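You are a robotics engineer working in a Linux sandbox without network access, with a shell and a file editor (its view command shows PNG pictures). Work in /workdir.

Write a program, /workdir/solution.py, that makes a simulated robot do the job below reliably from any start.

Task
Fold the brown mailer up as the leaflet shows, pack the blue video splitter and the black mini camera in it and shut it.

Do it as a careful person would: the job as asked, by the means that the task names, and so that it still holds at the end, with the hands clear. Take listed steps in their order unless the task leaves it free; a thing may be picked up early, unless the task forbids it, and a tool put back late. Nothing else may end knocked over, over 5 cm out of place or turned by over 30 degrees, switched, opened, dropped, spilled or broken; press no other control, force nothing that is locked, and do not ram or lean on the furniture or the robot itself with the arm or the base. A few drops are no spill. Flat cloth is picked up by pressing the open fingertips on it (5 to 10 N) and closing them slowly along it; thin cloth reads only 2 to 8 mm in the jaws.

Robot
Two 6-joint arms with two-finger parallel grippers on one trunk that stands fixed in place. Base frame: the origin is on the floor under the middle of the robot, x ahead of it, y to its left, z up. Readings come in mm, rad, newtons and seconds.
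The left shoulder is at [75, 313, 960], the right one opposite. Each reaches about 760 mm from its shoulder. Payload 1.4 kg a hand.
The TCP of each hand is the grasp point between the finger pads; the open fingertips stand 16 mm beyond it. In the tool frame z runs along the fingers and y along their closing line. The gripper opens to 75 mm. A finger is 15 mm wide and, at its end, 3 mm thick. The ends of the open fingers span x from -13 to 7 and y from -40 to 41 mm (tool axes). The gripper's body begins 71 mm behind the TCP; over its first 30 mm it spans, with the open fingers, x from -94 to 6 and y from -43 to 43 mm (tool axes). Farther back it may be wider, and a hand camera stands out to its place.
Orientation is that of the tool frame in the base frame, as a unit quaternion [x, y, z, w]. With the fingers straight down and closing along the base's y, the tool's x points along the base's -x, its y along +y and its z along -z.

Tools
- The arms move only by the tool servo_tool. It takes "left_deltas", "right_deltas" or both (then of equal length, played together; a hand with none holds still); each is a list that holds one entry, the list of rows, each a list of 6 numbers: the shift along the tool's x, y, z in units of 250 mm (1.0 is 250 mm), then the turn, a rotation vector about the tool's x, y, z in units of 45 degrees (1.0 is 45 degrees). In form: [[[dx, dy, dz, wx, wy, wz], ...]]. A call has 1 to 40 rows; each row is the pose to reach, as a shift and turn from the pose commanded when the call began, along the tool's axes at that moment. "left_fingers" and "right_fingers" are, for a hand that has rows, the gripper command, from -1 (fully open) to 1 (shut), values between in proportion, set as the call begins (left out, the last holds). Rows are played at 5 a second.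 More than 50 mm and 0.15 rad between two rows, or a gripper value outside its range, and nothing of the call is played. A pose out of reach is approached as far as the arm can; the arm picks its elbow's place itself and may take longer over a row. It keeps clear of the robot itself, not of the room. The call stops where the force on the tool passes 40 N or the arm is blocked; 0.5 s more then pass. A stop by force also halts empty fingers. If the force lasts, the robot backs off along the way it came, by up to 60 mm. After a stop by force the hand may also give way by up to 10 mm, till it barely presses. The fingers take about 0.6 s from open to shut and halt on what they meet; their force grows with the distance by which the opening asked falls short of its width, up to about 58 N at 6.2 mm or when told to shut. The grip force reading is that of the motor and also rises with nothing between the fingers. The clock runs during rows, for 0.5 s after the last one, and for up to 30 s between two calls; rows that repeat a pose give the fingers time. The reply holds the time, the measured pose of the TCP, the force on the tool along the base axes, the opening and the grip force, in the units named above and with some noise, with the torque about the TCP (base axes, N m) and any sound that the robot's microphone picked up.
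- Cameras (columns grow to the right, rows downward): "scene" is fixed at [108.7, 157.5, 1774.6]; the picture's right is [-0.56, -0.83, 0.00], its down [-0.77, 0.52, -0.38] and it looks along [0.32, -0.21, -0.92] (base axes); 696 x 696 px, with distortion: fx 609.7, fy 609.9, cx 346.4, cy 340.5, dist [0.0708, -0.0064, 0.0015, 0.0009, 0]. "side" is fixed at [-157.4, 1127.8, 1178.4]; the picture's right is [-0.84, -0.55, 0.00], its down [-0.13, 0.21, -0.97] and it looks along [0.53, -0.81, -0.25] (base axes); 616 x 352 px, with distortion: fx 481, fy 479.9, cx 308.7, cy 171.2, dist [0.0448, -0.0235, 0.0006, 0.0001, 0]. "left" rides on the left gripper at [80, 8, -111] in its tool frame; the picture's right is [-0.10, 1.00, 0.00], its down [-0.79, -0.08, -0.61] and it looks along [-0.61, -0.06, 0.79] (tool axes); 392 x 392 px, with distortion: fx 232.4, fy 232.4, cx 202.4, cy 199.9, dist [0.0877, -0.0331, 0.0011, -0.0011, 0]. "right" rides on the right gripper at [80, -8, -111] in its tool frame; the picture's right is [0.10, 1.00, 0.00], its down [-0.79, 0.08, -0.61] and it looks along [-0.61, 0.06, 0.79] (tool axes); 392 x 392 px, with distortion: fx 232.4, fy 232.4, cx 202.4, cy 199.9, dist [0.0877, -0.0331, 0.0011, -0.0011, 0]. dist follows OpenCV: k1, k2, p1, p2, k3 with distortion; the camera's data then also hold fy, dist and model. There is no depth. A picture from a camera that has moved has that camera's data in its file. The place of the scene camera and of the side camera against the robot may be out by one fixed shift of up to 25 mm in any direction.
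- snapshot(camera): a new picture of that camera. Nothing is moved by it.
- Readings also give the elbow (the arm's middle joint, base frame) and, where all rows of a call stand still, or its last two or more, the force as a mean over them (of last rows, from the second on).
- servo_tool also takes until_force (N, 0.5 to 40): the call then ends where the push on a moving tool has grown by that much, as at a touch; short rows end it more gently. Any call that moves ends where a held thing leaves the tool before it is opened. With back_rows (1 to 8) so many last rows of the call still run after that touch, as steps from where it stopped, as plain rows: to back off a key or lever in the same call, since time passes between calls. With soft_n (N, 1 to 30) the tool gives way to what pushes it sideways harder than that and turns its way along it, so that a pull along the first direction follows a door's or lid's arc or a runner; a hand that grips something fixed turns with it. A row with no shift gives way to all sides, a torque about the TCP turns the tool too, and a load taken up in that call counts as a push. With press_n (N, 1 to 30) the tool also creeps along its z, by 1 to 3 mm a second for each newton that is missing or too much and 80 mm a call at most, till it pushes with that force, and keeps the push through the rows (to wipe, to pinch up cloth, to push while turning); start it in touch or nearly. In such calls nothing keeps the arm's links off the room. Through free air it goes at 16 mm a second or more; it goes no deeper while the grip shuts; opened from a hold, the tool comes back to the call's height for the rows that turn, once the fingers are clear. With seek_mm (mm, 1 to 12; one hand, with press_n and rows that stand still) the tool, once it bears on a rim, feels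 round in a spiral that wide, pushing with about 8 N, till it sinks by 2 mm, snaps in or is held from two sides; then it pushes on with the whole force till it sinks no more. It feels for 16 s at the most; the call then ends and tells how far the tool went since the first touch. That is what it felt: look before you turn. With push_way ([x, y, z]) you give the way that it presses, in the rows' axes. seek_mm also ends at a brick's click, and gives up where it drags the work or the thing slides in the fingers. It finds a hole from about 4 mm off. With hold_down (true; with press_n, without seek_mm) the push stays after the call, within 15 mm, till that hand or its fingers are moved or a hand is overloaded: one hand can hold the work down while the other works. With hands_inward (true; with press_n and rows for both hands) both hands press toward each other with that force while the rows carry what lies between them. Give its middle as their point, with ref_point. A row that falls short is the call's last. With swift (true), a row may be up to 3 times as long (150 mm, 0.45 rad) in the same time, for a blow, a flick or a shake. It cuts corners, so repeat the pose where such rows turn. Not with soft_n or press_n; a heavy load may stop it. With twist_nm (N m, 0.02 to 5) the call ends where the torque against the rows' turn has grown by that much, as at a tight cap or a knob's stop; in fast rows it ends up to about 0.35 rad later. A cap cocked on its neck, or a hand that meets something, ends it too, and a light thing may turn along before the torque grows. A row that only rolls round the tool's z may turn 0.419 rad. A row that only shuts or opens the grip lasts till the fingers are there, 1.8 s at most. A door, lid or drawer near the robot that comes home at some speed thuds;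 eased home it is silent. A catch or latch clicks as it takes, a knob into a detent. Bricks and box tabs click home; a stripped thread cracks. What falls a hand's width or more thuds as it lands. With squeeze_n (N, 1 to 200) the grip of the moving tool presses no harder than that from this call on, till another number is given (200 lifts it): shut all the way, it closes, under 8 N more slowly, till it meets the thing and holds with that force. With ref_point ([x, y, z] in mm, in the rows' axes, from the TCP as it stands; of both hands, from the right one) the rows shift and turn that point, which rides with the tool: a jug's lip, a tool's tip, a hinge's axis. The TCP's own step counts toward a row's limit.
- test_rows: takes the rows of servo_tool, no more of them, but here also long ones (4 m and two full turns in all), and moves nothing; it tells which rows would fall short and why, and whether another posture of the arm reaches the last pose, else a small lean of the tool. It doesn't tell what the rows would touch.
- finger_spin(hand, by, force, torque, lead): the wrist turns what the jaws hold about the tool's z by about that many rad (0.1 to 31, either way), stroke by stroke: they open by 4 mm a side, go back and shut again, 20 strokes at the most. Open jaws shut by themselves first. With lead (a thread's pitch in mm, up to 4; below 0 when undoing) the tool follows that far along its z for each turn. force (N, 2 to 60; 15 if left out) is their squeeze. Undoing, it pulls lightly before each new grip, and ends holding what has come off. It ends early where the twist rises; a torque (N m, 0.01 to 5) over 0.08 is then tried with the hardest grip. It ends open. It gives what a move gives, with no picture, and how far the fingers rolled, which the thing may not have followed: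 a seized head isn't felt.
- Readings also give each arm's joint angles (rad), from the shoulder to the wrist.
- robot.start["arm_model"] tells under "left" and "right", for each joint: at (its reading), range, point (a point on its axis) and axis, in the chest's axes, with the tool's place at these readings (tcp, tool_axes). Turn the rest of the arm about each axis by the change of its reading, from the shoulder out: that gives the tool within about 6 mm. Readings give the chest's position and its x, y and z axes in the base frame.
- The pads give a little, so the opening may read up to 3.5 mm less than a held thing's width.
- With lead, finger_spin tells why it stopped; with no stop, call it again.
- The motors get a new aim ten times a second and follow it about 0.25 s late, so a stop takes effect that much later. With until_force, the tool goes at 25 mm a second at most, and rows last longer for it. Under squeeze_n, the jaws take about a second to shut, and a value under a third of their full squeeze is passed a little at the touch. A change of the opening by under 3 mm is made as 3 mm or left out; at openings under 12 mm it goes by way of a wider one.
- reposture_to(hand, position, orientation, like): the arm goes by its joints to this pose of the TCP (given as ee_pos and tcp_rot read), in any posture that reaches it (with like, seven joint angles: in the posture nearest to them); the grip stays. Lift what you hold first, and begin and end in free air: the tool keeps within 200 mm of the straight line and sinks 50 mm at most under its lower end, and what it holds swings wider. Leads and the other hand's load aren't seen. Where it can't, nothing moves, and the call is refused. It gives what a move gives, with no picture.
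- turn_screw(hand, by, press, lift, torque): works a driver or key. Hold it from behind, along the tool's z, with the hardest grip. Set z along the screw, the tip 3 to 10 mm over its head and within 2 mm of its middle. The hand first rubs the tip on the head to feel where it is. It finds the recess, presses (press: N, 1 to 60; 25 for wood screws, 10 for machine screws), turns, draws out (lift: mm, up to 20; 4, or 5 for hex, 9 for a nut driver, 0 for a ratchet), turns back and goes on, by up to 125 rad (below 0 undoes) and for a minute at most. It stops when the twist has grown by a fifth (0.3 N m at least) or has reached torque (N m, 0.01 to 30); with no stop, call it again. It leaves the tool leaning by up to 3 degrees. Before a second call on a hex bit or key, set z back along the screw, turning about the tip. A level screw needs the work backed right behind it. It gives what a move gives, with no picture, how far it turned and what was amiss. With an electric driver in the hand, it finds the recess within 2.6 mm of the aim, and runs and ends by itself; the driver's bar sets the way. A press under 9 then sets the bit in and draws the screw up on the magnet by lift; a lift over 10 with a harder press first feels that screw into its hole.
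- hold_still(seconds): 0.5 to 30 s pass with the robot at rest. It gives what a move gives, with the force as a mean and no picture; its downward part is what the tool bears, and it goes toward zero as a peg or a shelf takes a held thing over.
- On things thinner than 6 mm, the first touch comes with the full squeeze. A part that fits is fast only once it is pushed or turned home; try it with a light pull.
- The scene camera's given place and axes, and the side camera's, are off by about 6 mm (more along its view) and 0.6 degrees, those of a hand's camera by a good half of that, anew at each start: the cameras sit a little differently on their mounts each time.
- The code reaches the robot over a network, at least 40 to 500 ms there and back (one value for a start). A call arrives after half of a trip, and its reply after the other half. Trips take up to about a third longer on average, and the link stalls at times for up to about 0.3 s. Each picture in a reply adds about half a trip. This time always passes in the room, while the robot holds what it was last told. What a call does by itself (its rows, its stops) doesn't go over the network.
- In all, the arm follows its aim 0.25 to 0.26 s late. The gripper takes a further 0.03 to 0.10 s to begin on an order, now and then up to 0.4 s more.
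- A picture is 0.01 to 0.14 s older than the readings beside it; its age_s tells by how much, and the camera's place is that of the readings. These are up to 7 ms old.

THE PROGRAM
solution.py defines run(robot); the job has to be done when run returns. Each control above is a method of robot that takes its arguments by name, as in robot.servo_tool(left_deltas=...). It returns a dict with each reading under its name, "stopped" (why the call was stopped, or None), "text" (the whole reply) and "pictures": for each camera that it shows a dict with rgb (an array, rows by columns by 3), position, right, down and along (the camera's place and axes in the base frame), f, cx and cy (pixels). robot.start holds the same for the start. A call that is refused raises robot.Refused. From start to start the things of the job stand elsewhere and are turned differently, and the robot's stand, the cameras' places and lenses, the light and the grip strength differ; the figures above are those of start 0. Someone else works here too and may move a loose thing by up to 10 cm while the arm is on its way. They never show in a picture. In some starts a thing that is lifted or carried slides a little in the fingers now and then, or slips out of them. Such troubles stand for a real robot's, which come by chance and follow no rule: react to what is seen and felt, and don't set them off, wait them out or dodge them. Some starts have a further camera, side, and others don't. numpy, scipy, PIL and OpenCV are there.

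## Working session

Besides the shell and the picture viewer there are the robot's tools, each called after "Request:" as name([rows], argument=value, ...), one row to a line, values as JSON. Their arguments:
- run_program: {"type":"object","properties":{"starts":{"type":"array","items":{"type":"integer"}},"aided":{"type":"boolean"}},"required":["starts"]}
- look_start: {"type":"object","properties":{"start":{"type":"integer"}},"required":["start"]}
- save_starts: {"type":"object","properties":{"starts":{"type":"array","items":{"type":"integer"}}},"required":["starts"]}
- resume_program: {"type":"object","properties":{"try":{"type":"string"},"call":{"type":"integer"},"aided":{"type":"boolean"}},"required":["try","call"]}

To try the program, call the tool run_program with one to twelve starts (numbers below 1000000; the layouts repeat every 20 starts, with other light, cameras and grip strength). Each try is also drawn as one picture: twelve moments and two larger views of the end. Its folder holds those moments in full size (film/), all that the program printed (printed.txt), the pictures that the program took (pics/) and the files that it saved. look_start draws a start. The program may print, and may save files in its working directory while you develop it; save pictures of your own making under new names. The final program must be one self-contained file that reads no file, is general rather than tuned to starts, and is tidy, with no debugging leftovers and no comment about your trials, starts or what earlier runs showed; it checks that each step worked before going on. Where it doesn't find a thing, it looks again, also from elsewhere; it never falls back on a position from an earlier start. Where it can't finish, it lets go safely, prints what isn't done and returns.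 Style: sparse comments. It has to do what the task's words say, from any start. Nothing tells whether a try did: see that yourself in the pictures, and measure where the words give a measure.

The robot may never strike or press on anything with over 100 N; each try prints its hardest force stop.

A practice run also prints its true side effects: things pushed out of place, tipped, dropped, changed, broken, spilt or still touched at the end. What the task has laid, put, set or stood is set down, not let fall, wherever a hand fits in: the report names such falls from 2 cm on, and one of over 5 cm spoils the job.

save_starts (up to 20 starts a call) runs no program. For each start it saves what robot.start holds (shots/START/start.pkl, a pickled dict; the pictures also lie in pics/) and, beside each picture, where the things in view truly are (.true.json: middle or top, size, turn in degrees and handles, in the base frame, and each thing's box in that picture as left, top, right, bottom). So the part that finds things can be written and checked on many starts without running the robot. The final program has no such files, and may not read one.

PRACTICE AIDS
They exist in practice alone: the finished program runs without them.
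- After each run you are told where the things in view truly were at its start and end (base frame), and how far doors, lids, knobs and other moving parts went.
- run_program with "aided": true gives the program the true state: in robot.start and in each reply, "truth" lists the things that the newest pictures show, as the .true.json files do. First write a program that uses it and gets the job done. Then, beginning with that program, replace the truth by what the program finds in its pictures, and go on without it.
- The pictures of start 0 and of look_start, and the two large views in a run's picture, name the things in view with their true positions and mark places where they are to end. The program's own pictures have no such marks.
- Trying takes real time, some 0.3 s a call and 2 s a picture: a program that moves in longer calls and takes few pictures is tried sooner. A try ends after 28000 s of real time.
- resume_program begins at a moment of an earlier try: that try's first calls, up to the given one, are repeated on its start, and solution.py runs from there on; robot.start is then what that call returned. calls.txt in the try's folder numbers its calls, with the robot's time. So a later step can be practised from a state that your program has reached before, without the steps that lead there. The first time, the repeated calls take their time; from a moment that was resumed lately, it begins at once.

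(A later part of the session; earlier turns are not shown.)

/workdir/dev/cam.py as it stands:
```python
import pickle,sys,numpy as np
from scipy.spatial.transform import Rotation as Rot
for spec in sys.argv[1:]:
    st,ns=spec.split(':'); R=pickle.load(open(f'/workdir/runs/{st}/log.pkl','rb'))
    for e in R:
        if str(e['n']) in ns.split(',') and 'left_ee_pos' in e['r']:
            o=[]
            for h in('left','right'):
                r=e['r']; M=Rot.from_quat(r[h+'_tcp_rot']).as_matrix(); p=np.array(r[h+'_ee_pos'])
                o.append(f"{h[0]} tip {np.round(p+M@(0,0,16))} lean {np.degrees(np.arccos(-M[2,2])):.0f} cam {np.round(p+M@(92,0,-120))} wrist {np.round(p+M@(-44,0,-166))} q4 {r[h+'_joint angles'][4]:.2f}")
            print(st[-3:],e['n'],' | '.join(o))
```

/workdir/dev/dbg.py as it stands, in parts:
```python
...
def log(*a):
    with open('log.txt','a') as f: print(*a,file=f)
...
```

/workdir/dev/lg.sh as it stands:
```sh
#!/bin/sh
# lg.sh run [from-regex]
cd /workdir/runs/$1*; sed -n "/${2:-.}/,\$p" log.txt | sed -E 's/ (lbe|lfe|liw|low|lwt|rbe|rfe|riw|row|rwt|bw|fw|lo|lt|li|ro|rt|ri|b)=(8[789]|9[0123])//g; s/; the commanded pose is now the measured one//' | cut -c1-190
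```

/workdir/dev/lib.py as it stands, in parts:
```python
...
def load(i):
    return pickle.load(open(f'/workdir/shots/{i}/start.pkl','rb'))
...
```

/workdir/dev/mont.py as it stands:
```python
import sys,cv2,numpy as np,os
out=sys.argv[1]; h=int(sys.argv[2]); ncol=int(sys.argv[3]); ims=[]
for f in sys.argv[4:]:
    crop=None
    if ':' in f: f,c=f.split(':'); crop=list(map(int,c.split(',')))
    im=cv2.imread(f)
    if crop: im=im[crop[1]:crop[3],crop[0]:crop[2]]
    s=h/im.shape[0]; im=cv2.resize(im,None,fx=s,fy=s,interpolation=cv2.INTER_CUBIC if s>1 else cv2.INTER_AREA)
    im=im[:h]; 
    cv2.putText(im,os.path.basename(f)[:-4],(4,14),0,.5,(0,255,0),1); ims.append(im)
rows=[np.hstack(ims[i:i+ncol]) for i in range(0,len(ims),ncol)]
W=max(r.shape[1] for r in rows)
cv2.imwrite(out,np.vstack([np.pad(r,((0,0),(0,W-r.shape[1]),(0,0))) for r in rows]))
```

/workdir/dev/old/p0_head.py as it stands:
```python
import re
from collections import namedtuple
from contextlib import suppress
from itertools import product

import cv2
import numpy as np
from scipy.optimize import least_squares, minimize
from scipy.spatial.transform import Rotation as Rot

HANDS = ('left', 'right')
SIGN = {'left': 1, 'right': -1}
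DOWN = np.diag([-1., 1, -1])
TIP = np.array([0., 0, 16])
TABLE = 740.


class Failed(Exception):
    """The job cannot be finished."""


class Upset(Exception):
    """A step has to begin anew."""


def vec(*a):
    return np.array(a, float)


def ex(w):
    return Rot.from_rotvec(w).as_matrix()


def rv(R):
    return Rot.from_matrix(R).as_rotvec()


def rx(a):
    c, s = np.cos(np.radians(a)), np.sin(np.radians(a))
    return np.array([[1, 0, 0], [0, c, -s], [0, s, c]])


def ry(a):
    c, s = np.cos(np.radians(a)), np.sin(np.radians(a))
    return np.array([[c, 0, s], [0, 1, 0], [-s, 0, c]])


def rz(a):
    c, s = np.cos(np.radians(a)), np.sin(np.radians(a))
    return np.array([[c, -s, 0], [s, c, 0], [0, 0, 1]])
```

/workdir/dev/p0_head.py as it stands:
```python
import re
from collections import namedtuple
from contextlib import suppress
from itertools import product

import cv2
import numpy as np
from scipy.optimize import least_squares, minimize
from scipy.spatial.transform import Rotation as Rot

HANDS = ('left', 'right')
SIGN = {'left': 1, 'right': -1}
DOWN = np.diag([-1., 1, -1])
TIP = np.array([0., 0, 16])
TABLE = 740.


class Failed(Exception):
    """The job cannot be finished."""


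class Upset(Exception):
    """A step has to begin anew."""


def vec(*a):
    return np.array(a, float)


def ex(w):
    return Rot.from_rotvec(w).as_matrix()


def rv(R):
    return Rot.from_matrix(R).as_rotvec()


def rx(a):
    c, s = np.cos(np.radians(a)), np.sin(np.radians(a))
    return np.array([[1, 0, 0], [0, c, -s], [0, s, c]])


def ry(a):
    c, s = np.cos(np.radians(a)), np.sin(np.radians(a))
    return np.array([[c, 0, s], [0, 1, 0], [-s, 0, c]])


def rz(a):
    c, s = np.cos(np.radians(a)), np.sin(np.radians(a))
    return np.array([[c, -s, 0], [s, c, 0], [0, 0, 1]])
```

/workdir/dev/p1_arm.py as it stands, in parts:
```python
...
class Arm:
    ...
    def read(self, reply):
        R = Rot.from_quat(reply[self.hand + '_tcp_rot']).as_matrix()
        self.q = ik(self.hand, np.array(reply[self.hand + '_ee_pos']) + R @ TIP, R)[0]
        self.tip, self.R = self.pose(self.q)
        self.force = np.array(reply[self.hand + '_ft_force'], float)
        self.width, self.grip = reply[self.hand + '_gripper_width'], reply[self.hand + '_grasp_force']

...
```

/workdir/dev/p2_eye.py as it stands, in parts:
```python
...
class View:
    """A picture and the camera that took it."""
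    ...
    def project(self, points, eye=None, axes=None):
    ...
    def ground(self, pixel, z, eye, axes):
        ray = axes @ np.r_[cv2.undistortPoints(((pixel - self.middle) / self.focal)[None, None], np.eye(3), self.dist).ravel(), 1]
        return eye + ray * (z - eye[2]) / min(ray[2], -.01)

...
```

```bash
cd /workdir/dev; cat > fo.py <<'E'
import pickle,sys,numpy as np,re
for spec in sys.argv[1:]:
    st,a,b=spec.split(':'); R=pickle.load(open(f'/workdir/runs/{st}/log.pkl','rb'))
    print(st,' '.join(f"{e['n']}:L{np.linalg.norm(e['r']['left_ft_force']):.0f}/R{np.linalg.norm(e['r']['right_ft_force']):.0f}" for e in R if int(a)<=e['n']<=int(b) and 'left_ft_force' in e['r']))
E
python3 fo.py 036_start213:135:162 032_start206:150:165; for s in 200 202 214 206; do echo == $s; grep -B3 -A1 "limit at" ../runs/032_start$s/log.txt | grep -v "^  see" | sed -E 's/ (lbe|rbe|l|lfe|rfe)=[-0-9]*//g; s/\(the readings.*//' | cut -c1-170; done
```

```text
036_start213 135:L4/R6 136:L6/R9 137:L6/R15 138:L2/R18 139:L4/R17 140:L2/R17 142:L2/R16 143:L3/R17 144:L2/R18 146:L2/R17 147:L4/R16 148:L3/R17 149:L3/R17 150:L3/R17 151:L2/R1 152:L1/R13 153:L5/R12 154:L3/R13 155:L3/R12 156:L3/R13 157:L24/R12 158:L3/R13 159:L3/R14 160:L1/R13 161:L2/R13 162:L9/R11
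032_start206 150:L4/R16 151:L3/R16 153:L2/R15 154:L3/R15 155:L2/R15 157:L4/R15 158:L6/R15 159:L3/R15 160:L2/R15 161:L1/R14 162:L1/R1 163:L1/R13 164:L1/R13 165:L4/R13
== 200
route:10 #37 70s R 586,-29,240 e2,-0,-5 F-1,-2,-1 w75/0  @388,78,-107
  SPOT scene the video splitter  588,-160,26 0.89 0.88 0.85 true [('583,-165,750', -155.0, 0)] local 178,256,0
== earR call 38 wall 86
   TEXT ['stopped in row 13 (right hand): the force on the tool passed its limit at 40 N 
back_ear:8 #39 74s L -136,-60,139 e0,0,0 F-0,-0,-1 w0/44 | R 293,36,150 e0,0,0 F1,-0,2 w0/0  @388,78,-107
== 202
  MEASURE right right back ear 21 true 23 lead 8.1
   TEXT ['stopped in row 8 (left hand): the force on the tool passed its limit at 40 N 
back_ear:16 #36 72s R 155,84,16 e0,0,0 F1,-2,1 w0/42 @279,112,-84
--
crease_win:5 #221 456s L -131,63,143 e2,2,2 F-1,-1,2 w50/0 bw=90 fw=89 liw=91 low=90 lwt=88 rwt=89 @412,99,-83
crease_win:6 #222 458s L -131,62,141 e2,-0,-0 F0,-1,0 w2/54 bw=90 fw=89 liw=91 low=90 lwt=88 rwt=89 @412,99,-83
   TEXT ['stopped in row 14 (right hand): the force on the tool passed its limit at 44 N 
route:10 #223 462s R 350,-117,226 e0,0,0 F1,1,6 w50/0 bw=90 fw=89 liw=91 low=90 lwt=88 rwt=89 @411,100,-83
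  UPSET ('left', 'right')
back_off:5 #224 464s L -132,62,141 e-0,0,-0 F1,0,0 w30/0 | R 347,-118,227 e-3,-1,1 F1,-10,4 w57/0 bw=90 fw=89 liw=91 low=90 lwt=88 rwt=89 @411,100,-83
   TEXT ['stopped in row 2 (right hand): the force on the tool passed its limit at 43 N 
back_off:6 #225 465s L -144,63,154 e0,0,0 F-0,1,1 w30/0 | R 347,-119,228 e0,0,0 F-0,-4,3 w57/0 bw=90 fw=89 liw=91 low=90 lwt=88 rwt=89 @411,100,-83
  UPSET ('left', 'right')
back_off:5 #226 467s L -143,62,154 e1,-1,-1 F-1,1,1 w38/0 | R 345,-121,230 e-2,-2,1 F-1,-10,2 w64/0 bw=90 fw=89 liw=91 low=90 lwt=88 rwt=89 @411,100,-83
   TEXT ['stopped in row 2 (right hand): the force on the tool passed its limit at 42 N 
back_off:6 #227 468s L -153,61,166 e0,0,0 F-1,1,0 w38/0 | R 342,-120,230 e0,0,0 F0,-2,2 w65/0 bw=90 fw=89 liw=91 low=90 lwt=88 rwt=89 @411,100,-83
--
== fail call 227 wall 1032
  UPSET ('left', 'right')
back_off:5 #228 470s L -153,61,166 e0,-1,-0 F-0,1,0 w46/0 | R 339,-122,232 e-3,-2,1 F-2,-7,2 w72/0 bw=90 fw=89 liw=91 low=90 lwt=88 rwt=89 @411,100,-83
   TEXT ['stopped in row 2 (right hand): the force on the tool passed its limit at 43 N 
back_off:6 #229 472s L -165,60,175 e0,0,0 F-1,1,-0 w46/0 | R 334,-118,233 e0,0,0 F-2,-4,3 w72/0 bw=90 fw=89 liw=91 low=90 lwt=88 rwt=89 @411,100,-83
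== 214
== clearS call 25 wall 59
  SPOT scene the video splitter  628,-126,54 0.89 0.89 0.87 true [('620,-125,750', 54.0, 0)] local 201,234,0
== earR call 26 wall 61
   TEXT ['stopped in row 9 (right hand): the force on the tool passed its limit at 40 N 
back_ear:8 #27 50s L -324,-3,186 e0,0,0 F-1,-0,-2 w0/37 | R 285,-88,165 e0,0,0 F-1,-3,1 w0/0  @342,9,-75
--
back_off:6 #29 53s L -328,-2,221 e-1,1,5 F1,-0,-1 w0/38 | R 291,-91,193 e2,-2,-2 F-0,-0,-2 w0/0  @342,9,-75
back_off:7 #30 54s L -329,-2,237 e-1,1,2 F1,-1,-1 w0/37 | R 291,-92,212 e2,-2,-3 F-1,-1,-2 w0/0  @342,9,-75
  AGAIN earR
   TEXT ['stopped in row 8 (right hand): the force on the tool passed its limit at 46 N 
back_ear:8 #31 57s L -230,12,189 e0,0,0 F1,1,0 w0/37 | R 238,-60,180 e0,0,0 F-1,2,-0 w2/0  @342,9,-75
== 206
side_wall:19 #159 307s L -98,35,99 e10,1,4 F2,2,1 w60/0 liw=10 low=90 lwt=50 row=15 @404,25,-88
side_wall:20 #160 309s L -98,30,34 e2,-4,-4 F-1,-0,2 w60/0 bw=89 liw=62 low=89 lwt=80 row=15 @404,25,-88
side_wall:21 #161 310s L -97,32,32 e4,-2,-1 F1,0,1 w42/1 bw=89 liw=69 low=89 lwt=81 row=15 @405,25,-88
   TEXT ['stopped in row 3 (right hand): the force on the tool passed its limit at 40 N 
side_wall:24 #162 312s L -104,36,33 e0,0,0 F-1,-0,-0 w8/57 liw=108 low=90 lwt=72 row=14 @407,24,-88
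```

```bash
cd /workdir/dev; python3 - <<'E'
import json,glob
for n in range(20):
    names={}
    for f in glob.glob(f'/workdir/shots/{n}/pics/*.true.json'):
        t=json.load(open(f)); t=t['things'] if isinstance(t,dict) else t
        for k in t:
            if 'mailer' not in k['name'] and 'splitter' not in k['name'] and 'mini' not in k['name']: names[k['name']]=k
    print(n,'; '.join(f"{k[:22]} {[round(x) for x in v['centre']]} {v.get('size','')}" for k,v in names.items() if 'second' not in k and 'third' not in k and 'fourth' not in k and 'fifth' not in k and 'bottom' not in k)[:330])
E
python3 cam.py 032_start202:223,224,225 032_start200:39 032_start214:27,31 032_start202:36; ls ../runs/032_start202/film ../runs/032_start202/pics | tail -32 | tr '\n' ' '; grep EDGE ../runs/032*/log.txt | cut -c9-
```

```text
0 folded work shorts [402, 569, 748] [317.0, 278.0, 16.0]; top tool cabinet drawe [551, -600, 872] 
1 folded work shorts [402, 469, 748] [317.0, 278.0, 16.0]
2 folded work shorts [352, 569, 748] [317.0, 278.0, 16.0]
3 folded work shorts [402, 519, 748] [317.0, 278.0, 16.0]; top tool cabinet drawe [551, -650, 872] 
4 folded work shorts [452, 519, 748] [317.0, 278.0, 16.0]
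5 top tool cabinet drawe [551, -650, 872] 
6 folded work shorts [352, 469, 748] [317.0, 278.0, 16.0]; top tool cabinet drawe [501, -700, 872] 
7 folded work shorts [352, 519, 748] [317.0, 278.0, 16.0]; top tool cabinet drawe [501, -650, 872] 
8 folded work shorts [352, 519, 748] [317.0, 278.0, 16.0]; top tool cabinet drawe [501, -650, 872] 
9 top tool cabinet drawe [501, -750, 872] 
10 folded work shorts [352, 570, 748] [317.0, 278.0, 16.0]; top tool cabinet drawe [501, -600, 872] 
11 folded work shorts [352, 419, 748] [317.0, 278.0, 16.0]
12 folded work shorts [352, 569, 748] [317.0, 278.0, 16.0]; top tool cabinet drawe [501, -600, 872] 
13 folded work shorts [402, 419, 748] [317.0, 278.0, 16.0]; top tool cabinet drawe [551, -750, 872] 
14 folded work shorts [408, 578, 764] [317.0, 278.0, 16.0]
15 folded work shorts [352, 519, 748] [317.0, 278.0, 16.0]; top tool cabinet drawe [501, -650, 872] 
16 folded work shorts [452, 519, 748] [317.0, 278.0, 16.0]; top tool cabinet drawe [601, -650, 872] 
17 top tool cabinet drawe [551, -650, 872] 
18 folded work shorts [402, 469, 748] [317.0, 278.0, 16.0]; top tool cabinet drawe [551, -700, 872] 
19 folded work shorts [402, 519, 748] [317.0, 278.0, 16.0]; top tool cabinet drawe [551, -650, 872] 
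202 223 l tip [457. 236. 881.] lean 44 cam [442. 395. 916.] wrist [ 461.  330. 1042.] q4 1.12 | r tip [ 336. -255.  967.] lean 18 cam [ 306. -365. 1086.] wrist [ 391. -265. 1146.] q4 1.50
202 224 l tip [457. 236. 881.] lean 44 cam [442. 395. 916.] wrist [ 461.  330. 1042.] q4 1.12 | r tip [ 334. -252.  968.] lean 18 cam [ 303. -362. 1086.] wrist [ 390. -265. 1146.] q4 1.50
202 225 l tip [457. 247. 894.] lean 44 cam [441. 407. 929.] wrist [ 460.  342. 1056.] q4 1.20 | r tip [ 334. -252.  969.] lean 18 cam [ 296. -357. 1089.] wrist [ 392. -267. 1146.] q4 1.50
200 39 l tip [370. 225. 880.] lean 11 cam [ 293.  289. 1010.] wrist [ 419.  242. 1059.] q4 1.07 | r tip [ 336. -214.  891.] lean 2 cam [ 259. -175. 1031.] wrist [ 383. -235. 1071.] q4 1.09
214 27 l tip [255. 320. 926.] lean 4 cam [ 166.  331. 1064.] wrist [ 303.  333. 1107.] q4 1.20 | r tip [ 330. -290.  905.] lean 8 cam [ 243. -320. 1041.] wrist [ 379. -307. 1085.] q4 1.13
214 31 l tip [294. 235. 929.] lean 7 cam [ 201.  252. 1063.] wrist [ 337.  256. 1110.] q4 1.15 | r tip [ 346. -238.  921.] lean 16 cam [ 296. -242. 1078.] wrist [ 439. -230. 1083.] q4 1.49
202 36 l tip [304. 175. 746.] lean 15 cam [217. 220. 877.] wrist [353. 216. 922.] q4 0.39 | r tip [379. -22. 764.] lean 21 cam [278. -75. 882.] wrist [410. -82. 939.] q4 0.44
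163_right.json 163_right.png 180_left.json 180_left.png 185_left.json 185_left.png 205_right.json 205_right.png 209_right.json 209_right.png 228_scene.json 228_scene.png 229_scene.json 229_scene.png 231_right.json 231_right.png 236_right.json 236_right.png 242_right.json 242_right.png 244_scene.json 244_scene.png 245_scene.json 245_scene.png 247_left.json 247_left.png 252_left.json 252_left.png 258_left.json 258_left.png 261_left.json 261_left.png 032_start200/log.txt:  EDGE -220.0 -208
032_start201/log.txt:  EDGE -331.0 -308
032_start202/log.txt:  EDGE -229.0 -208
032_start204/log.txt:  EDGE -277.0 -258
032_start206/log.txt:  EDGE -322.0 -308
032_start207/log.txt:  EDGE -280.0 -258
032_start209/log.txt:  EDGE -379.0 -358
032_start211/log.txt:  EDGE -376.0 -358
032_start213/log.txt:  EDGE -379.0 -358
032_start214/log.txt:  EDGE -229.0 -208
032_start217/log.txt:  EDGE -274.0 -258
032_start219/log.txt:  EDGE -283.0 -258
```

```bash
cd /workdir/dev; python3 - <<'E'
import json,numpy as np,cv2,pickle
exec(open('p0_head.py').read()); exec(open('p1_arm.py').read()); exec(open('p2_eye.py').read())
for n,f in ((2,'/workdir/runs/032_start202/pics'),(0,'/workdir/runs/032_start200/pics')):
    import glob
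    p=sorted(glob.glob(f+'/*scene.png'))[0]; j=json.load(open(p[:-4]+'.json')); im=cv2.imread(p)
    j['rgb']=im[...,::-1]; v=View(j); print(p,{k:j[k] for k in j if k!='rgb'}.keys())
    im=cv2.resize(im,None,fx=2,fy=2)
    for x,col in ((270,(0,0,255)),(330,(0,255,255))):
        for z in (960,):
            P=v.project(np.array([(x,-700,z),(x,-240,z),(750,-240,z)],float))*2
            cv2.polylines(im,[P.astype(np.int32)],False,col,1)
    P=v.project(np.array([(200,-470,985)],float))*2; cv2.circle(im,tuple(P[0].astype(int)),4,(255,0,255),-1)
    cv2.imwrite(f'/tmp/c{n}.png',im[0:800,600:1392])
E
python3 mont.py /tmp/a.png 700 2 /tmp/c2.png /tmp/c0.png
```

```text
/workdir/runs/032_start202/pics/000_scene.png dict_keys(['position', 'right', 'down', 'along', 'f', 'cx', 'cy', 'fy', 'dist', 'model', 'age_s'])
/workdir/runs/032_start200/pics/000_scene.png dict_keys(['position', 'right', 'down', 'along', 'f', 'cx', 'cy', 'fy', 'dist', 'model', 'age_s'])
```

View /tmp/a.png

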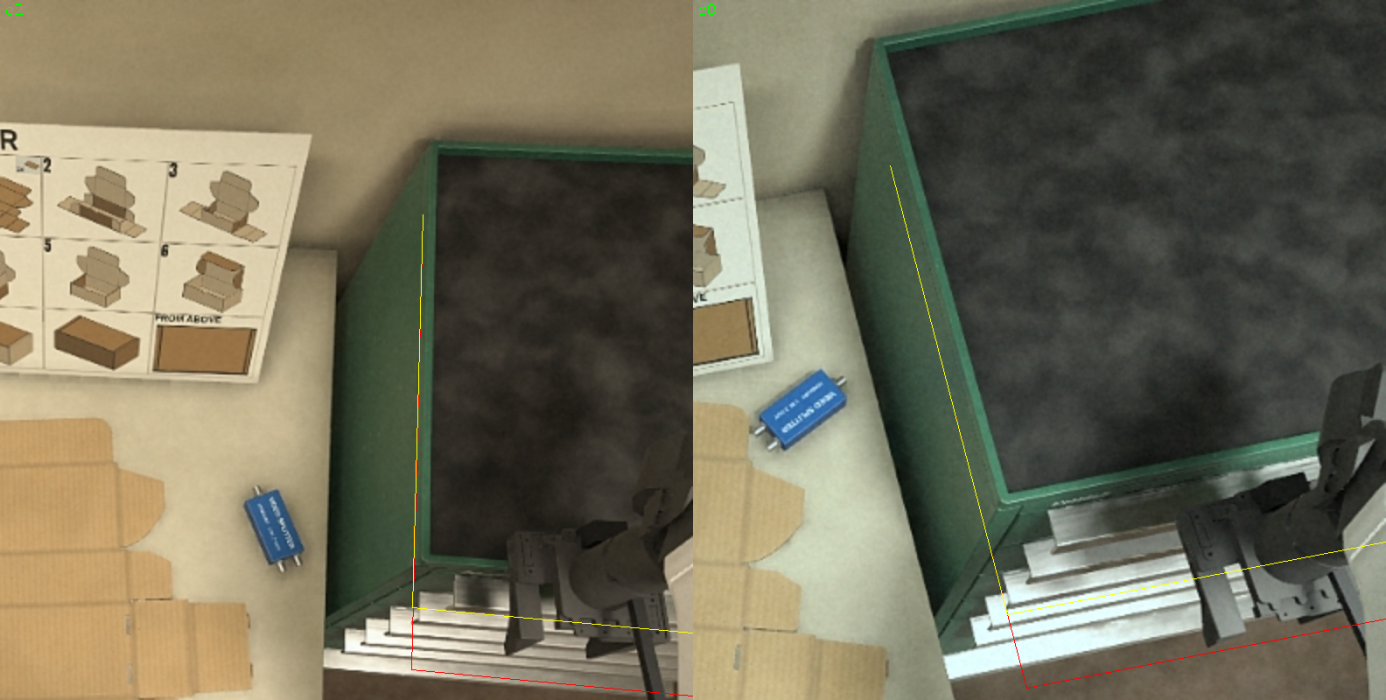

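```bash
cd /workdir/dev; ls ../shots/0/pics ../shots/2/pics; python3 mont.py /tmp/a.png 696 2 ../shots/0/pics/000_scene.png ../shots/0/pics/000_side.png ../shots/0/pics/000_right.png ../shots/2/pics/000_right.png; python3 - <<'E'
import json
t=json.load(open('/workdir/shots/0/pics/000_scene.true.json')); t=t['things'] if isinstance(t,dict) else t
for k in t:
    if 'cabinet' in k['name']: print(k)
E
```

```text
../shots/0/pics:
000_left.json
000_left.png
000_left.true.json
000_right.json
000_right.png
000_right.true.json
000_scene.json
000_scene.png
000_scene.true.json
000_side.json
000_side.png
000_side.true.json

../shots/2/pics:
000_left.json
000_left.png
000_left.true.json
000_right.json
000_right.png
000_right.true.json
000_scene.json
000_scene.png
000_scene.true.json
000_side.json
000_side.png
000_side.true.json
{'name': 'top tool cabinet drawer', 'centre': [551.0, -600.0, 872.0], 'handles': [[388.0, -600.0, 912.0]], 'moves': 'slides', 'axis': [-1.0, 0.0, 0.0], 'now': 0.0, 'shut_open': [0.0, 375.0], 'box': [448, 106, 706, 287]}
{'name': 'second tool cabinet drawer', 'centre': [551.0, -600.0, 779.0], 'handles': [[388.0, -600.0, 819.0]], 'moves': 'slides', 'axis': [-1.0, 0.0, 0.0], 'now': 0.0, 'shut_open': [0.0, 375.0], 'box': [441, 228, 583, 311]}
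{'name': 'third tool cabinet drawer', 'centre': [551.0, -600.0, 685.0], 'handles': [[388.0, -600.0, 725.0]], 'moves': 'slides', 'axis': [-1.0, 0.0, 0.0], 'now': 0.0, 'shut_open': [0.0, 375.0], 'box': [434, 188, 659, 331]}
```

View /tmp/a.png

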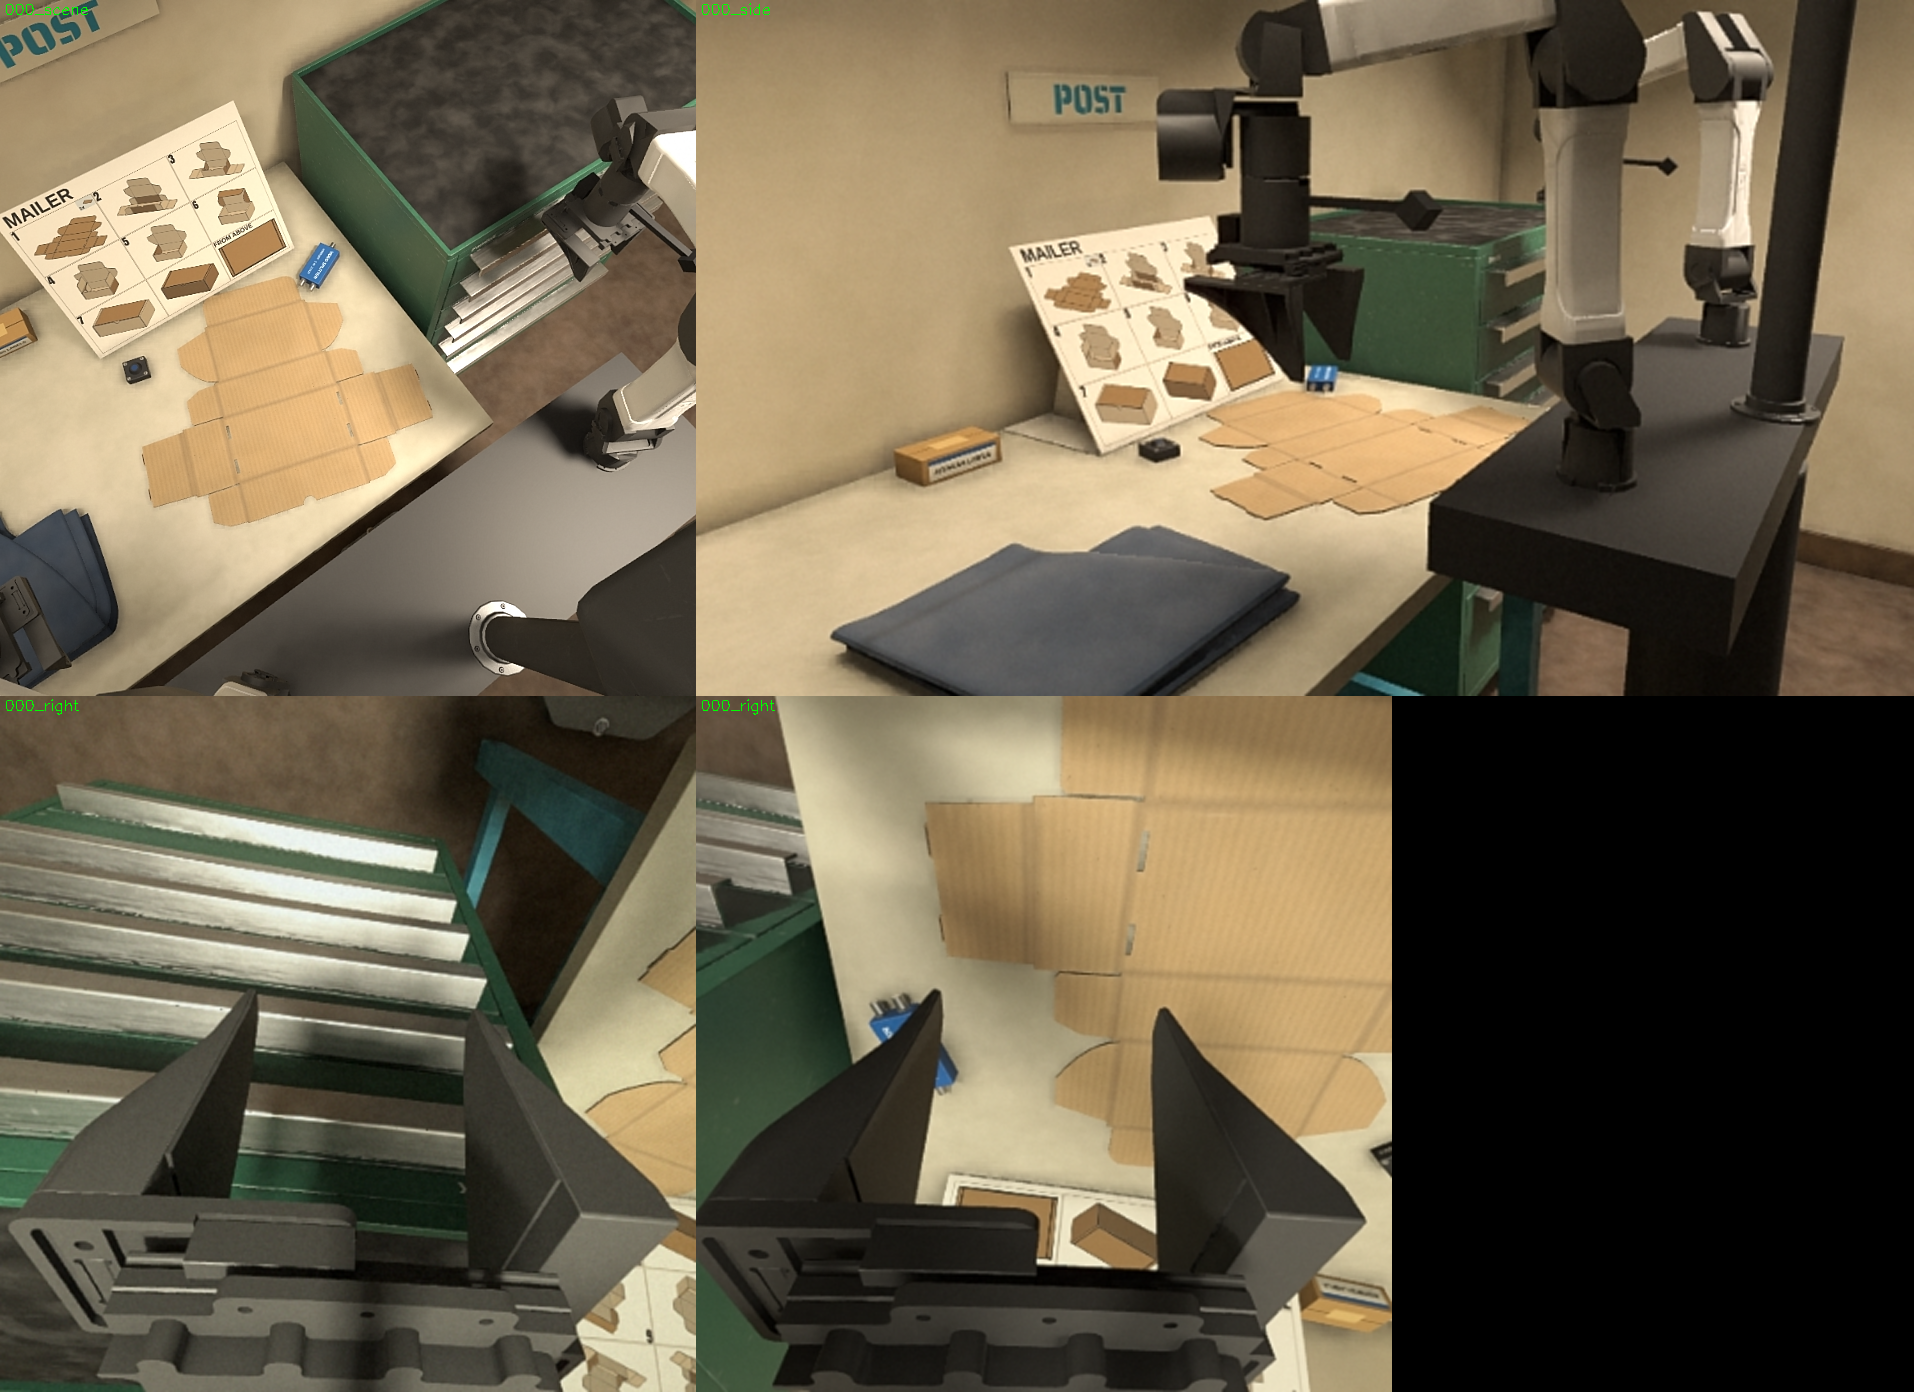

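```bash
cd /workdir/dev; python3 - <<'E'
import json,numpy as np,cv2
exec(open('p0_head.py').read()); exec(open('p1_arm.py').read()); exec(open('p2_eye.py').read())
def V_(p):
    j=json.load(open(p+'.json')); j['rgb']=cv2.imread(p+'.png')[...,::-1]; return View(j)
a,b=V_('/workdir/shots/0/pics/000_scene'),V_('/workdir/shots/0/pics/000_side')
for pa,pb in (((447,254),(399,125)),((293,72),None)):
    if pb:
        r=least_squares(lambda p:np.r_[a.project(p)-pa,b.project(p)-pb],vec(400,-240,960)); print(r.x,r.fun)
    else: print(a.ground(vec(*pa),r.x[2],a.eye,a.axes))
# leaflet corners
for pa,pb in (((234,101),(1210-696,217)),((298,250),(1298-696,385)),((98,357),(1100-696,455)),((0,222),(1010-696,247))):
    pb=np.array(pb)/1.977; r=least_squares(lambda p:np.r_[a.project(p)-pa,b.project(p)-pb],vec(700,0,860)); print(np.round(r.x),np.round(r.fun))
E
```

```text
[ 418.47678744 -241.5352301   954.3073354 ] [ 1.36860282  0.98880759 -3.22938556 -0.73442369]
[ 862.36458954 -239.31309094  954.3073354 ]
[ 839. -111.  983.] [-0. -0.  1.  0.]
[ 680. -116.  720.] [ 1.  1. -3. -1.]
[692. 308. 729.] [-0. -0.  1.  0.]
[834. 298. 979.] [-2. -1.  4.  3.]
```

```bash
cd /workdir/dev; ls ../runs/032_start202/film; python3 - <<'E'
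import pickle
R=pickle.load(open('/workdir/runs/032_start202/log.pkl','rb'))
for e in R:
    if e['n'] in (222,223,224,225): r=e['r']; print(e['n'],r['right_joint angles'],r['right_ft_force'],r['right_moment'],r['right_ee_pos'],r['right_elbow'])
E
python3 mont.py /tmp/a.png 700 1 ../runs/032_start202/film/11*
```

```text
00_0s.png
01_23s.png
02_44s.png
03_73s.png
04_99s.png
05_141s.png
06_176s.png
07_249s.png
08_308s.png
09_389s.png
10_420s.png
11_472s.png
222 [-0.723, -0.093, 0.0, 1.824, 1.347, 1.531, -0.71] [-0.2, 1.5, -0.8] [0.01, -0.05, -0.02] [217.4, -467.9, 999.8] [57.1, -296.8, 1222.9]
223 [0.105, 0.272, 0.0, 1.518, 1.496, 1.297, -0.899] [1.1, -0.7, 5.5] [-0.04, -0.31, -0.11] [338.4, -258.9, 982.4] [151.0, -290.1, 1213.9]
224 [0.105, 0.269, 0.0, 1.522, 1.496, 1.285, -0.876] [-10.3, -2.0, 3.5] [0.06, -1.61, -0.09] [336.7, -256.5, 983.3] [149.1, -291.1, 1214.9]
225 [0.098, 0.278, 0.0, 1.51, 1.497, 1.286, -0.794] [-3.7, 0.0, 3.3] [0.09, -0.78, -0.13] [336.5, -256.1, 984.3] [152.2, -290.8, 1214.0]
```

View /tmp/a.png

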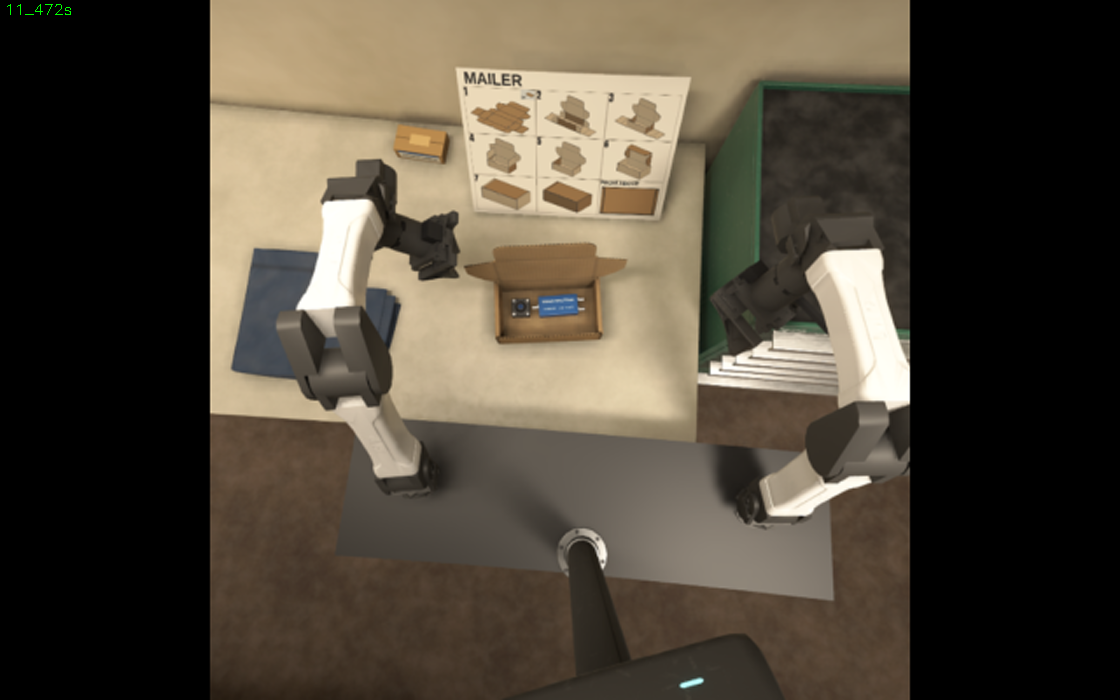

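```bash
cd /workdir/dev; sh lg.sh 032_start207 "== clearS" | grep -v "^  see" | head -12 | cut -c1-260; grep -h "would meet" ../runs/032_start207/log.txt | head -2; python3 cam.py 032_start207:$(grep -m1 -A1 "would meet" ../runs/032_start207/log.txt | grep -o "#[0-9]*" | tr -d '#'); echo; sh lg.sh 032_start217 "== camera" | grep -v "^  see" | head -10 | cut -c1-220; grep -A3 "SPOT left.*None" ../runs/032_start211/log.txt | cut -c1-200 | head -5;  ls ../runs/032_start217/pics | grep left.png | tail -8
```

```text
== clearS call 13 wall 28
  SPOT scene the video splitter  534,-194,147 0.87 0.83 0.80 true [('528,-193,750', 146.0, 0)] local 126,282,0
  GRIP room,az,pitch,roll,jaws 25,205,15,-6,64
  GRIP room,az,pitch,roll,jaws 26,147,15,0,75
   TEXT ["right hand out of reach, approached as far as the arm can: row 5 (row 5: the arm would meet the robot's body; short by 13.0 mm and 0.017 rad)"]
route:10 #15 23s R 321,9,162 e-24,-7,-14 F1,1,1 w75/0  @297,14,-108
  UPSET ('right',)
back_off:5 #16 25s R 321,10,162 e0,0,-0 F-1,0,1 w75/0  @297,14,-108
back_off:6 #17 26s R 320,4,193 e-0,-1,0 F1,1,-1 w75/0  @297,14,-108
back_off:7 #18 27s R 320,3,212 e-1,-3,0 F-0,0,-1 w75/0  @297,14,-108
  AGAIN clearS
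route:10 #19 29s R 493,50,244 e2,-1,-1 F-1,-4,-3 w75/0  @297,14,-108
   TEXT ["right hand out of reach, approached as far as the arm can: row 5 (row 5: the arm would meet the robot's body; short by 13.0 mm and 0.017 rad)"]
   TEXT ["right hand out of reach, approached as far as the arm can: row 5 (row 5: the arm would meet the robot's body; short by 12.0 mm and 0.017 rad)"]
207 15 l tip [193. 466. 985.] lean 2 cam [ 106.  474. 1124.] wrist [ 243.  468. 1166.] q4 1.44 | r tip [ 207. -291.  902.] lean 5 cam [ 108. -313. 1031.] wrist [ 235. -275. 1087.] q4 1.08

== camera call 210 wall 863
  SPOT scene the mini camera boxed None 0.83 0.80 0.58 0.56 true [('520,276,751', 65.0, 0)] local None
  SPOT scene the mini camera  521,278,69 0.83 0.81 0.59 0.56 true [('520,276,751', 65.0, 0)] local -214,110,0
  GRIP room,az,pitch,roll,jaws 15,159,5,0,75
route:10 #213 384s L -215,103,67 e2,1,0 F0,2,1 w75/0 l=-0 @407,61,-91
  SPOT left the mini camera  None 0.73 true [('520,276,751', 65.0, 0)] local None
  AGAIN camera
park:4 #215 385s L -216,99,132 e2,0,0 F0,5,-1 w75/0 l=-0 @407,61,-91
route:10 #216 388s L -408,-213,248 e-1,-3,3 F0,0,0 w75/0 @407,61,-91
  SPOT scene the mini camera boxed None 0.83 0.81 0.61 0.55 true [('520,276,751', 65.0, 0)] local None
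  SPOT left the mini camera  None  true [('459,148,751', 111.0, 0)] local None
  AGAIN clearC
park:4 #16 29s L -230,154,130 e0,-0,-1 F2,2,-1 w75/0 l=-0 @290,-87,-80
route:10 #17 32s L -563,22,243 e0,-3,-2 F2,-1,-2 w75/0  @290,-87,-80
187_left.png
250_left.png
256_left.png
262_left.png
268_left.png
274_left.png
280_left.png
286_left.png
```

```bash
cd /workdir/dev; ls ../runs/032_start211/pics | grep left.png | head -5;  python3 mont.py /tmp/a.png 600 3 ../runs/032_start217/pics/250_left.png ../runs/032_start217/pics/286_left.png ../runs/032_start211/pics/01[3-5]_left.png; grep "SPOT left.*None" ../runs/032_start217/log.txt | cut -c1-100; grep -h "SPOT" ../runs/03[02]*/log.txt | grep -v boxed | awk '{k=$2" "$5; s=($6=="None")?$7:$7; print k, $6=="None"?"none":"ok", s}' | sort | awk '{a[$1" "$2" "$3]=a[$1" "$2" "$3]" "$4} END{for(k in a) print k, a[k]}' | cut -c1-400
```

```text
000_left.png
007_left.png
018_left.png
024_left.png
074_left.png
  SPOT left the mini camera  None 0.73 true [('520,276,751', 65.0, 0)] local None
  SPOT left the mini camera  None 0.70 true [('520,276,751', 65.0, 0)] local None
  SPOT left the mini camera  None 0.71 true [('520,276,751', 65.0, 0)] local None
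  SPOT left the mini camera  None 0.75 true [('520,276,751', 65.0, 0)] local None
  SPOT left the mini camera  None 0.71 true [('520,276,751', 65.0, 0)] local None
  SPOT left the mini camera  None 0.70 true [('520,276,751', 65.0, 0)] local None
  SPOT left the mini camera  None 0.72 true [('520,276,751', 65.0, 0)] local None
scene camera ok  0.65 0.67 0.67 0.68 0.68 0.68 0.69 0.71 0.71 0.73 0.73 0.74 0.75 0.77 0.78 0.82 0.83 0.83 0.83 0.83 0.84 0.84 0.86 0.87 0.88 0.88 0.88 0.88 0.88 0.89 0.89 0.89 0.89 0.89 0.89 0.89 0.89 0.89 0.89 0.89 0.90 0.90 0.90 0.90 0.90 0.90 0.91 0.91 0.91 0.91 0.91 0.91 0.92 0.92 0.92 0.92 0.92 0.92 0.92 0.92 0.92 0.92 0.92 0.92 0.92 0.93 0.93 0.93 0.93 0.94 0.94 0.94 0.94 0.94 0.95 0.96
scene camera none  0.65 0.65 0.65 0.65 0.65 0.65 0.65
right splitter ok  0.69 0.75 0.78 0.81 0.84 0.88 0.89 0.90 0.90 0.93 0.93 0.94 0.94 0.94 0.95 0.96 0.96 0.96 0.96 0.96 0.97 0.97 0.97 0.97 0.97 0.97 0.98 0.98
left camera none  0.65 0.65 0.65 0.65 0.65 0.65 0.65 0.70 0.70 0.71 0.71 0.72 0.73 0.75 true
left camera ok  0.73 0.75 0.76 0.85 0.88 0.90 0.92 0.92 0.92 0.92 0.92 0.93 0.93 0.93 0.94 0.95 0.95 0.95 0.95 0.96 0.96 0.96 0.96 0.96 0.96 0.96 0.96 0.97 0.97 0.97 0.98 0.98
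scene splitter ok  0.81 0.82 0.84 0.85 0.86 0.86 0.86 0.87 0.87 0.87 0.87 0.87 0.88 0.88 0.89 0.89 0.89 0.89 0.89 0.89 0.89 0.89 0.89 0.89 0.89 0.89 0.89 0.89 0.90 0.90 0.90 0.90 0.90 0.90 0.90 0.90 0.90 0.90 0.90 0.91 0.92 0.92 0.92 0.92 0.93 0.93 0.94 0.94
scene splitter none  0.65 0.65
right splitter none  0.65[ WARN:0@0.030] global loadsave.cpp:275 findDecoder imread_('../runs/032_start211/pics/01[3-5]_left.png'): can't open/read file: check file path/integrity
Traceback (most recent call last):
  File "/workdir/dev/mont.py", line 8, in <module>
    s=h/im.shape[0]; im=cv2.resize(im,None,fx=s,fy=s,interpolation=cv2.INTER_CUBIC if s>1 else cv2.INTER_AREA)
        ^^^^^^^^
AttributeError: 'NoneType' object has no attribute 'shape'
```

View /tmp/a.png

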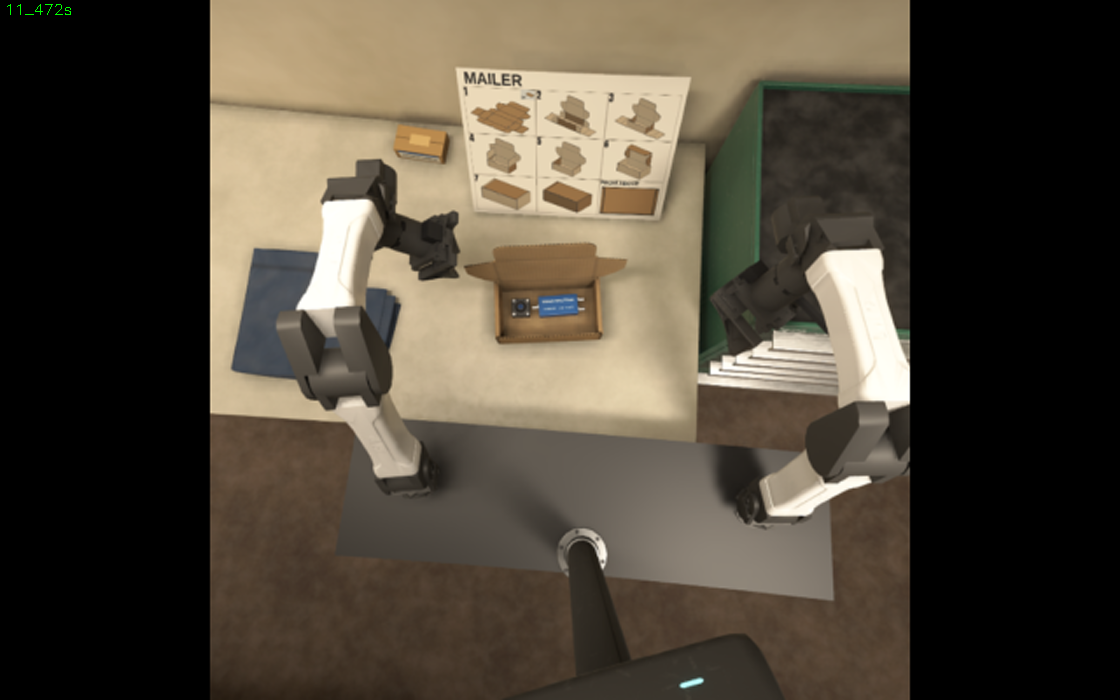

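```bash
cd /workdir/dev; ls ../runs/032_start211/pics | grep left.png | head -5 >/dev/null; python3 mont.py /tmp/a.png 520 3 ../runs/032_start217/pics/250_left.png ../runs/032_start217/pics/286_left.png ../runs/032_start211/pics/018_left.png
```

```text
(no output)
```

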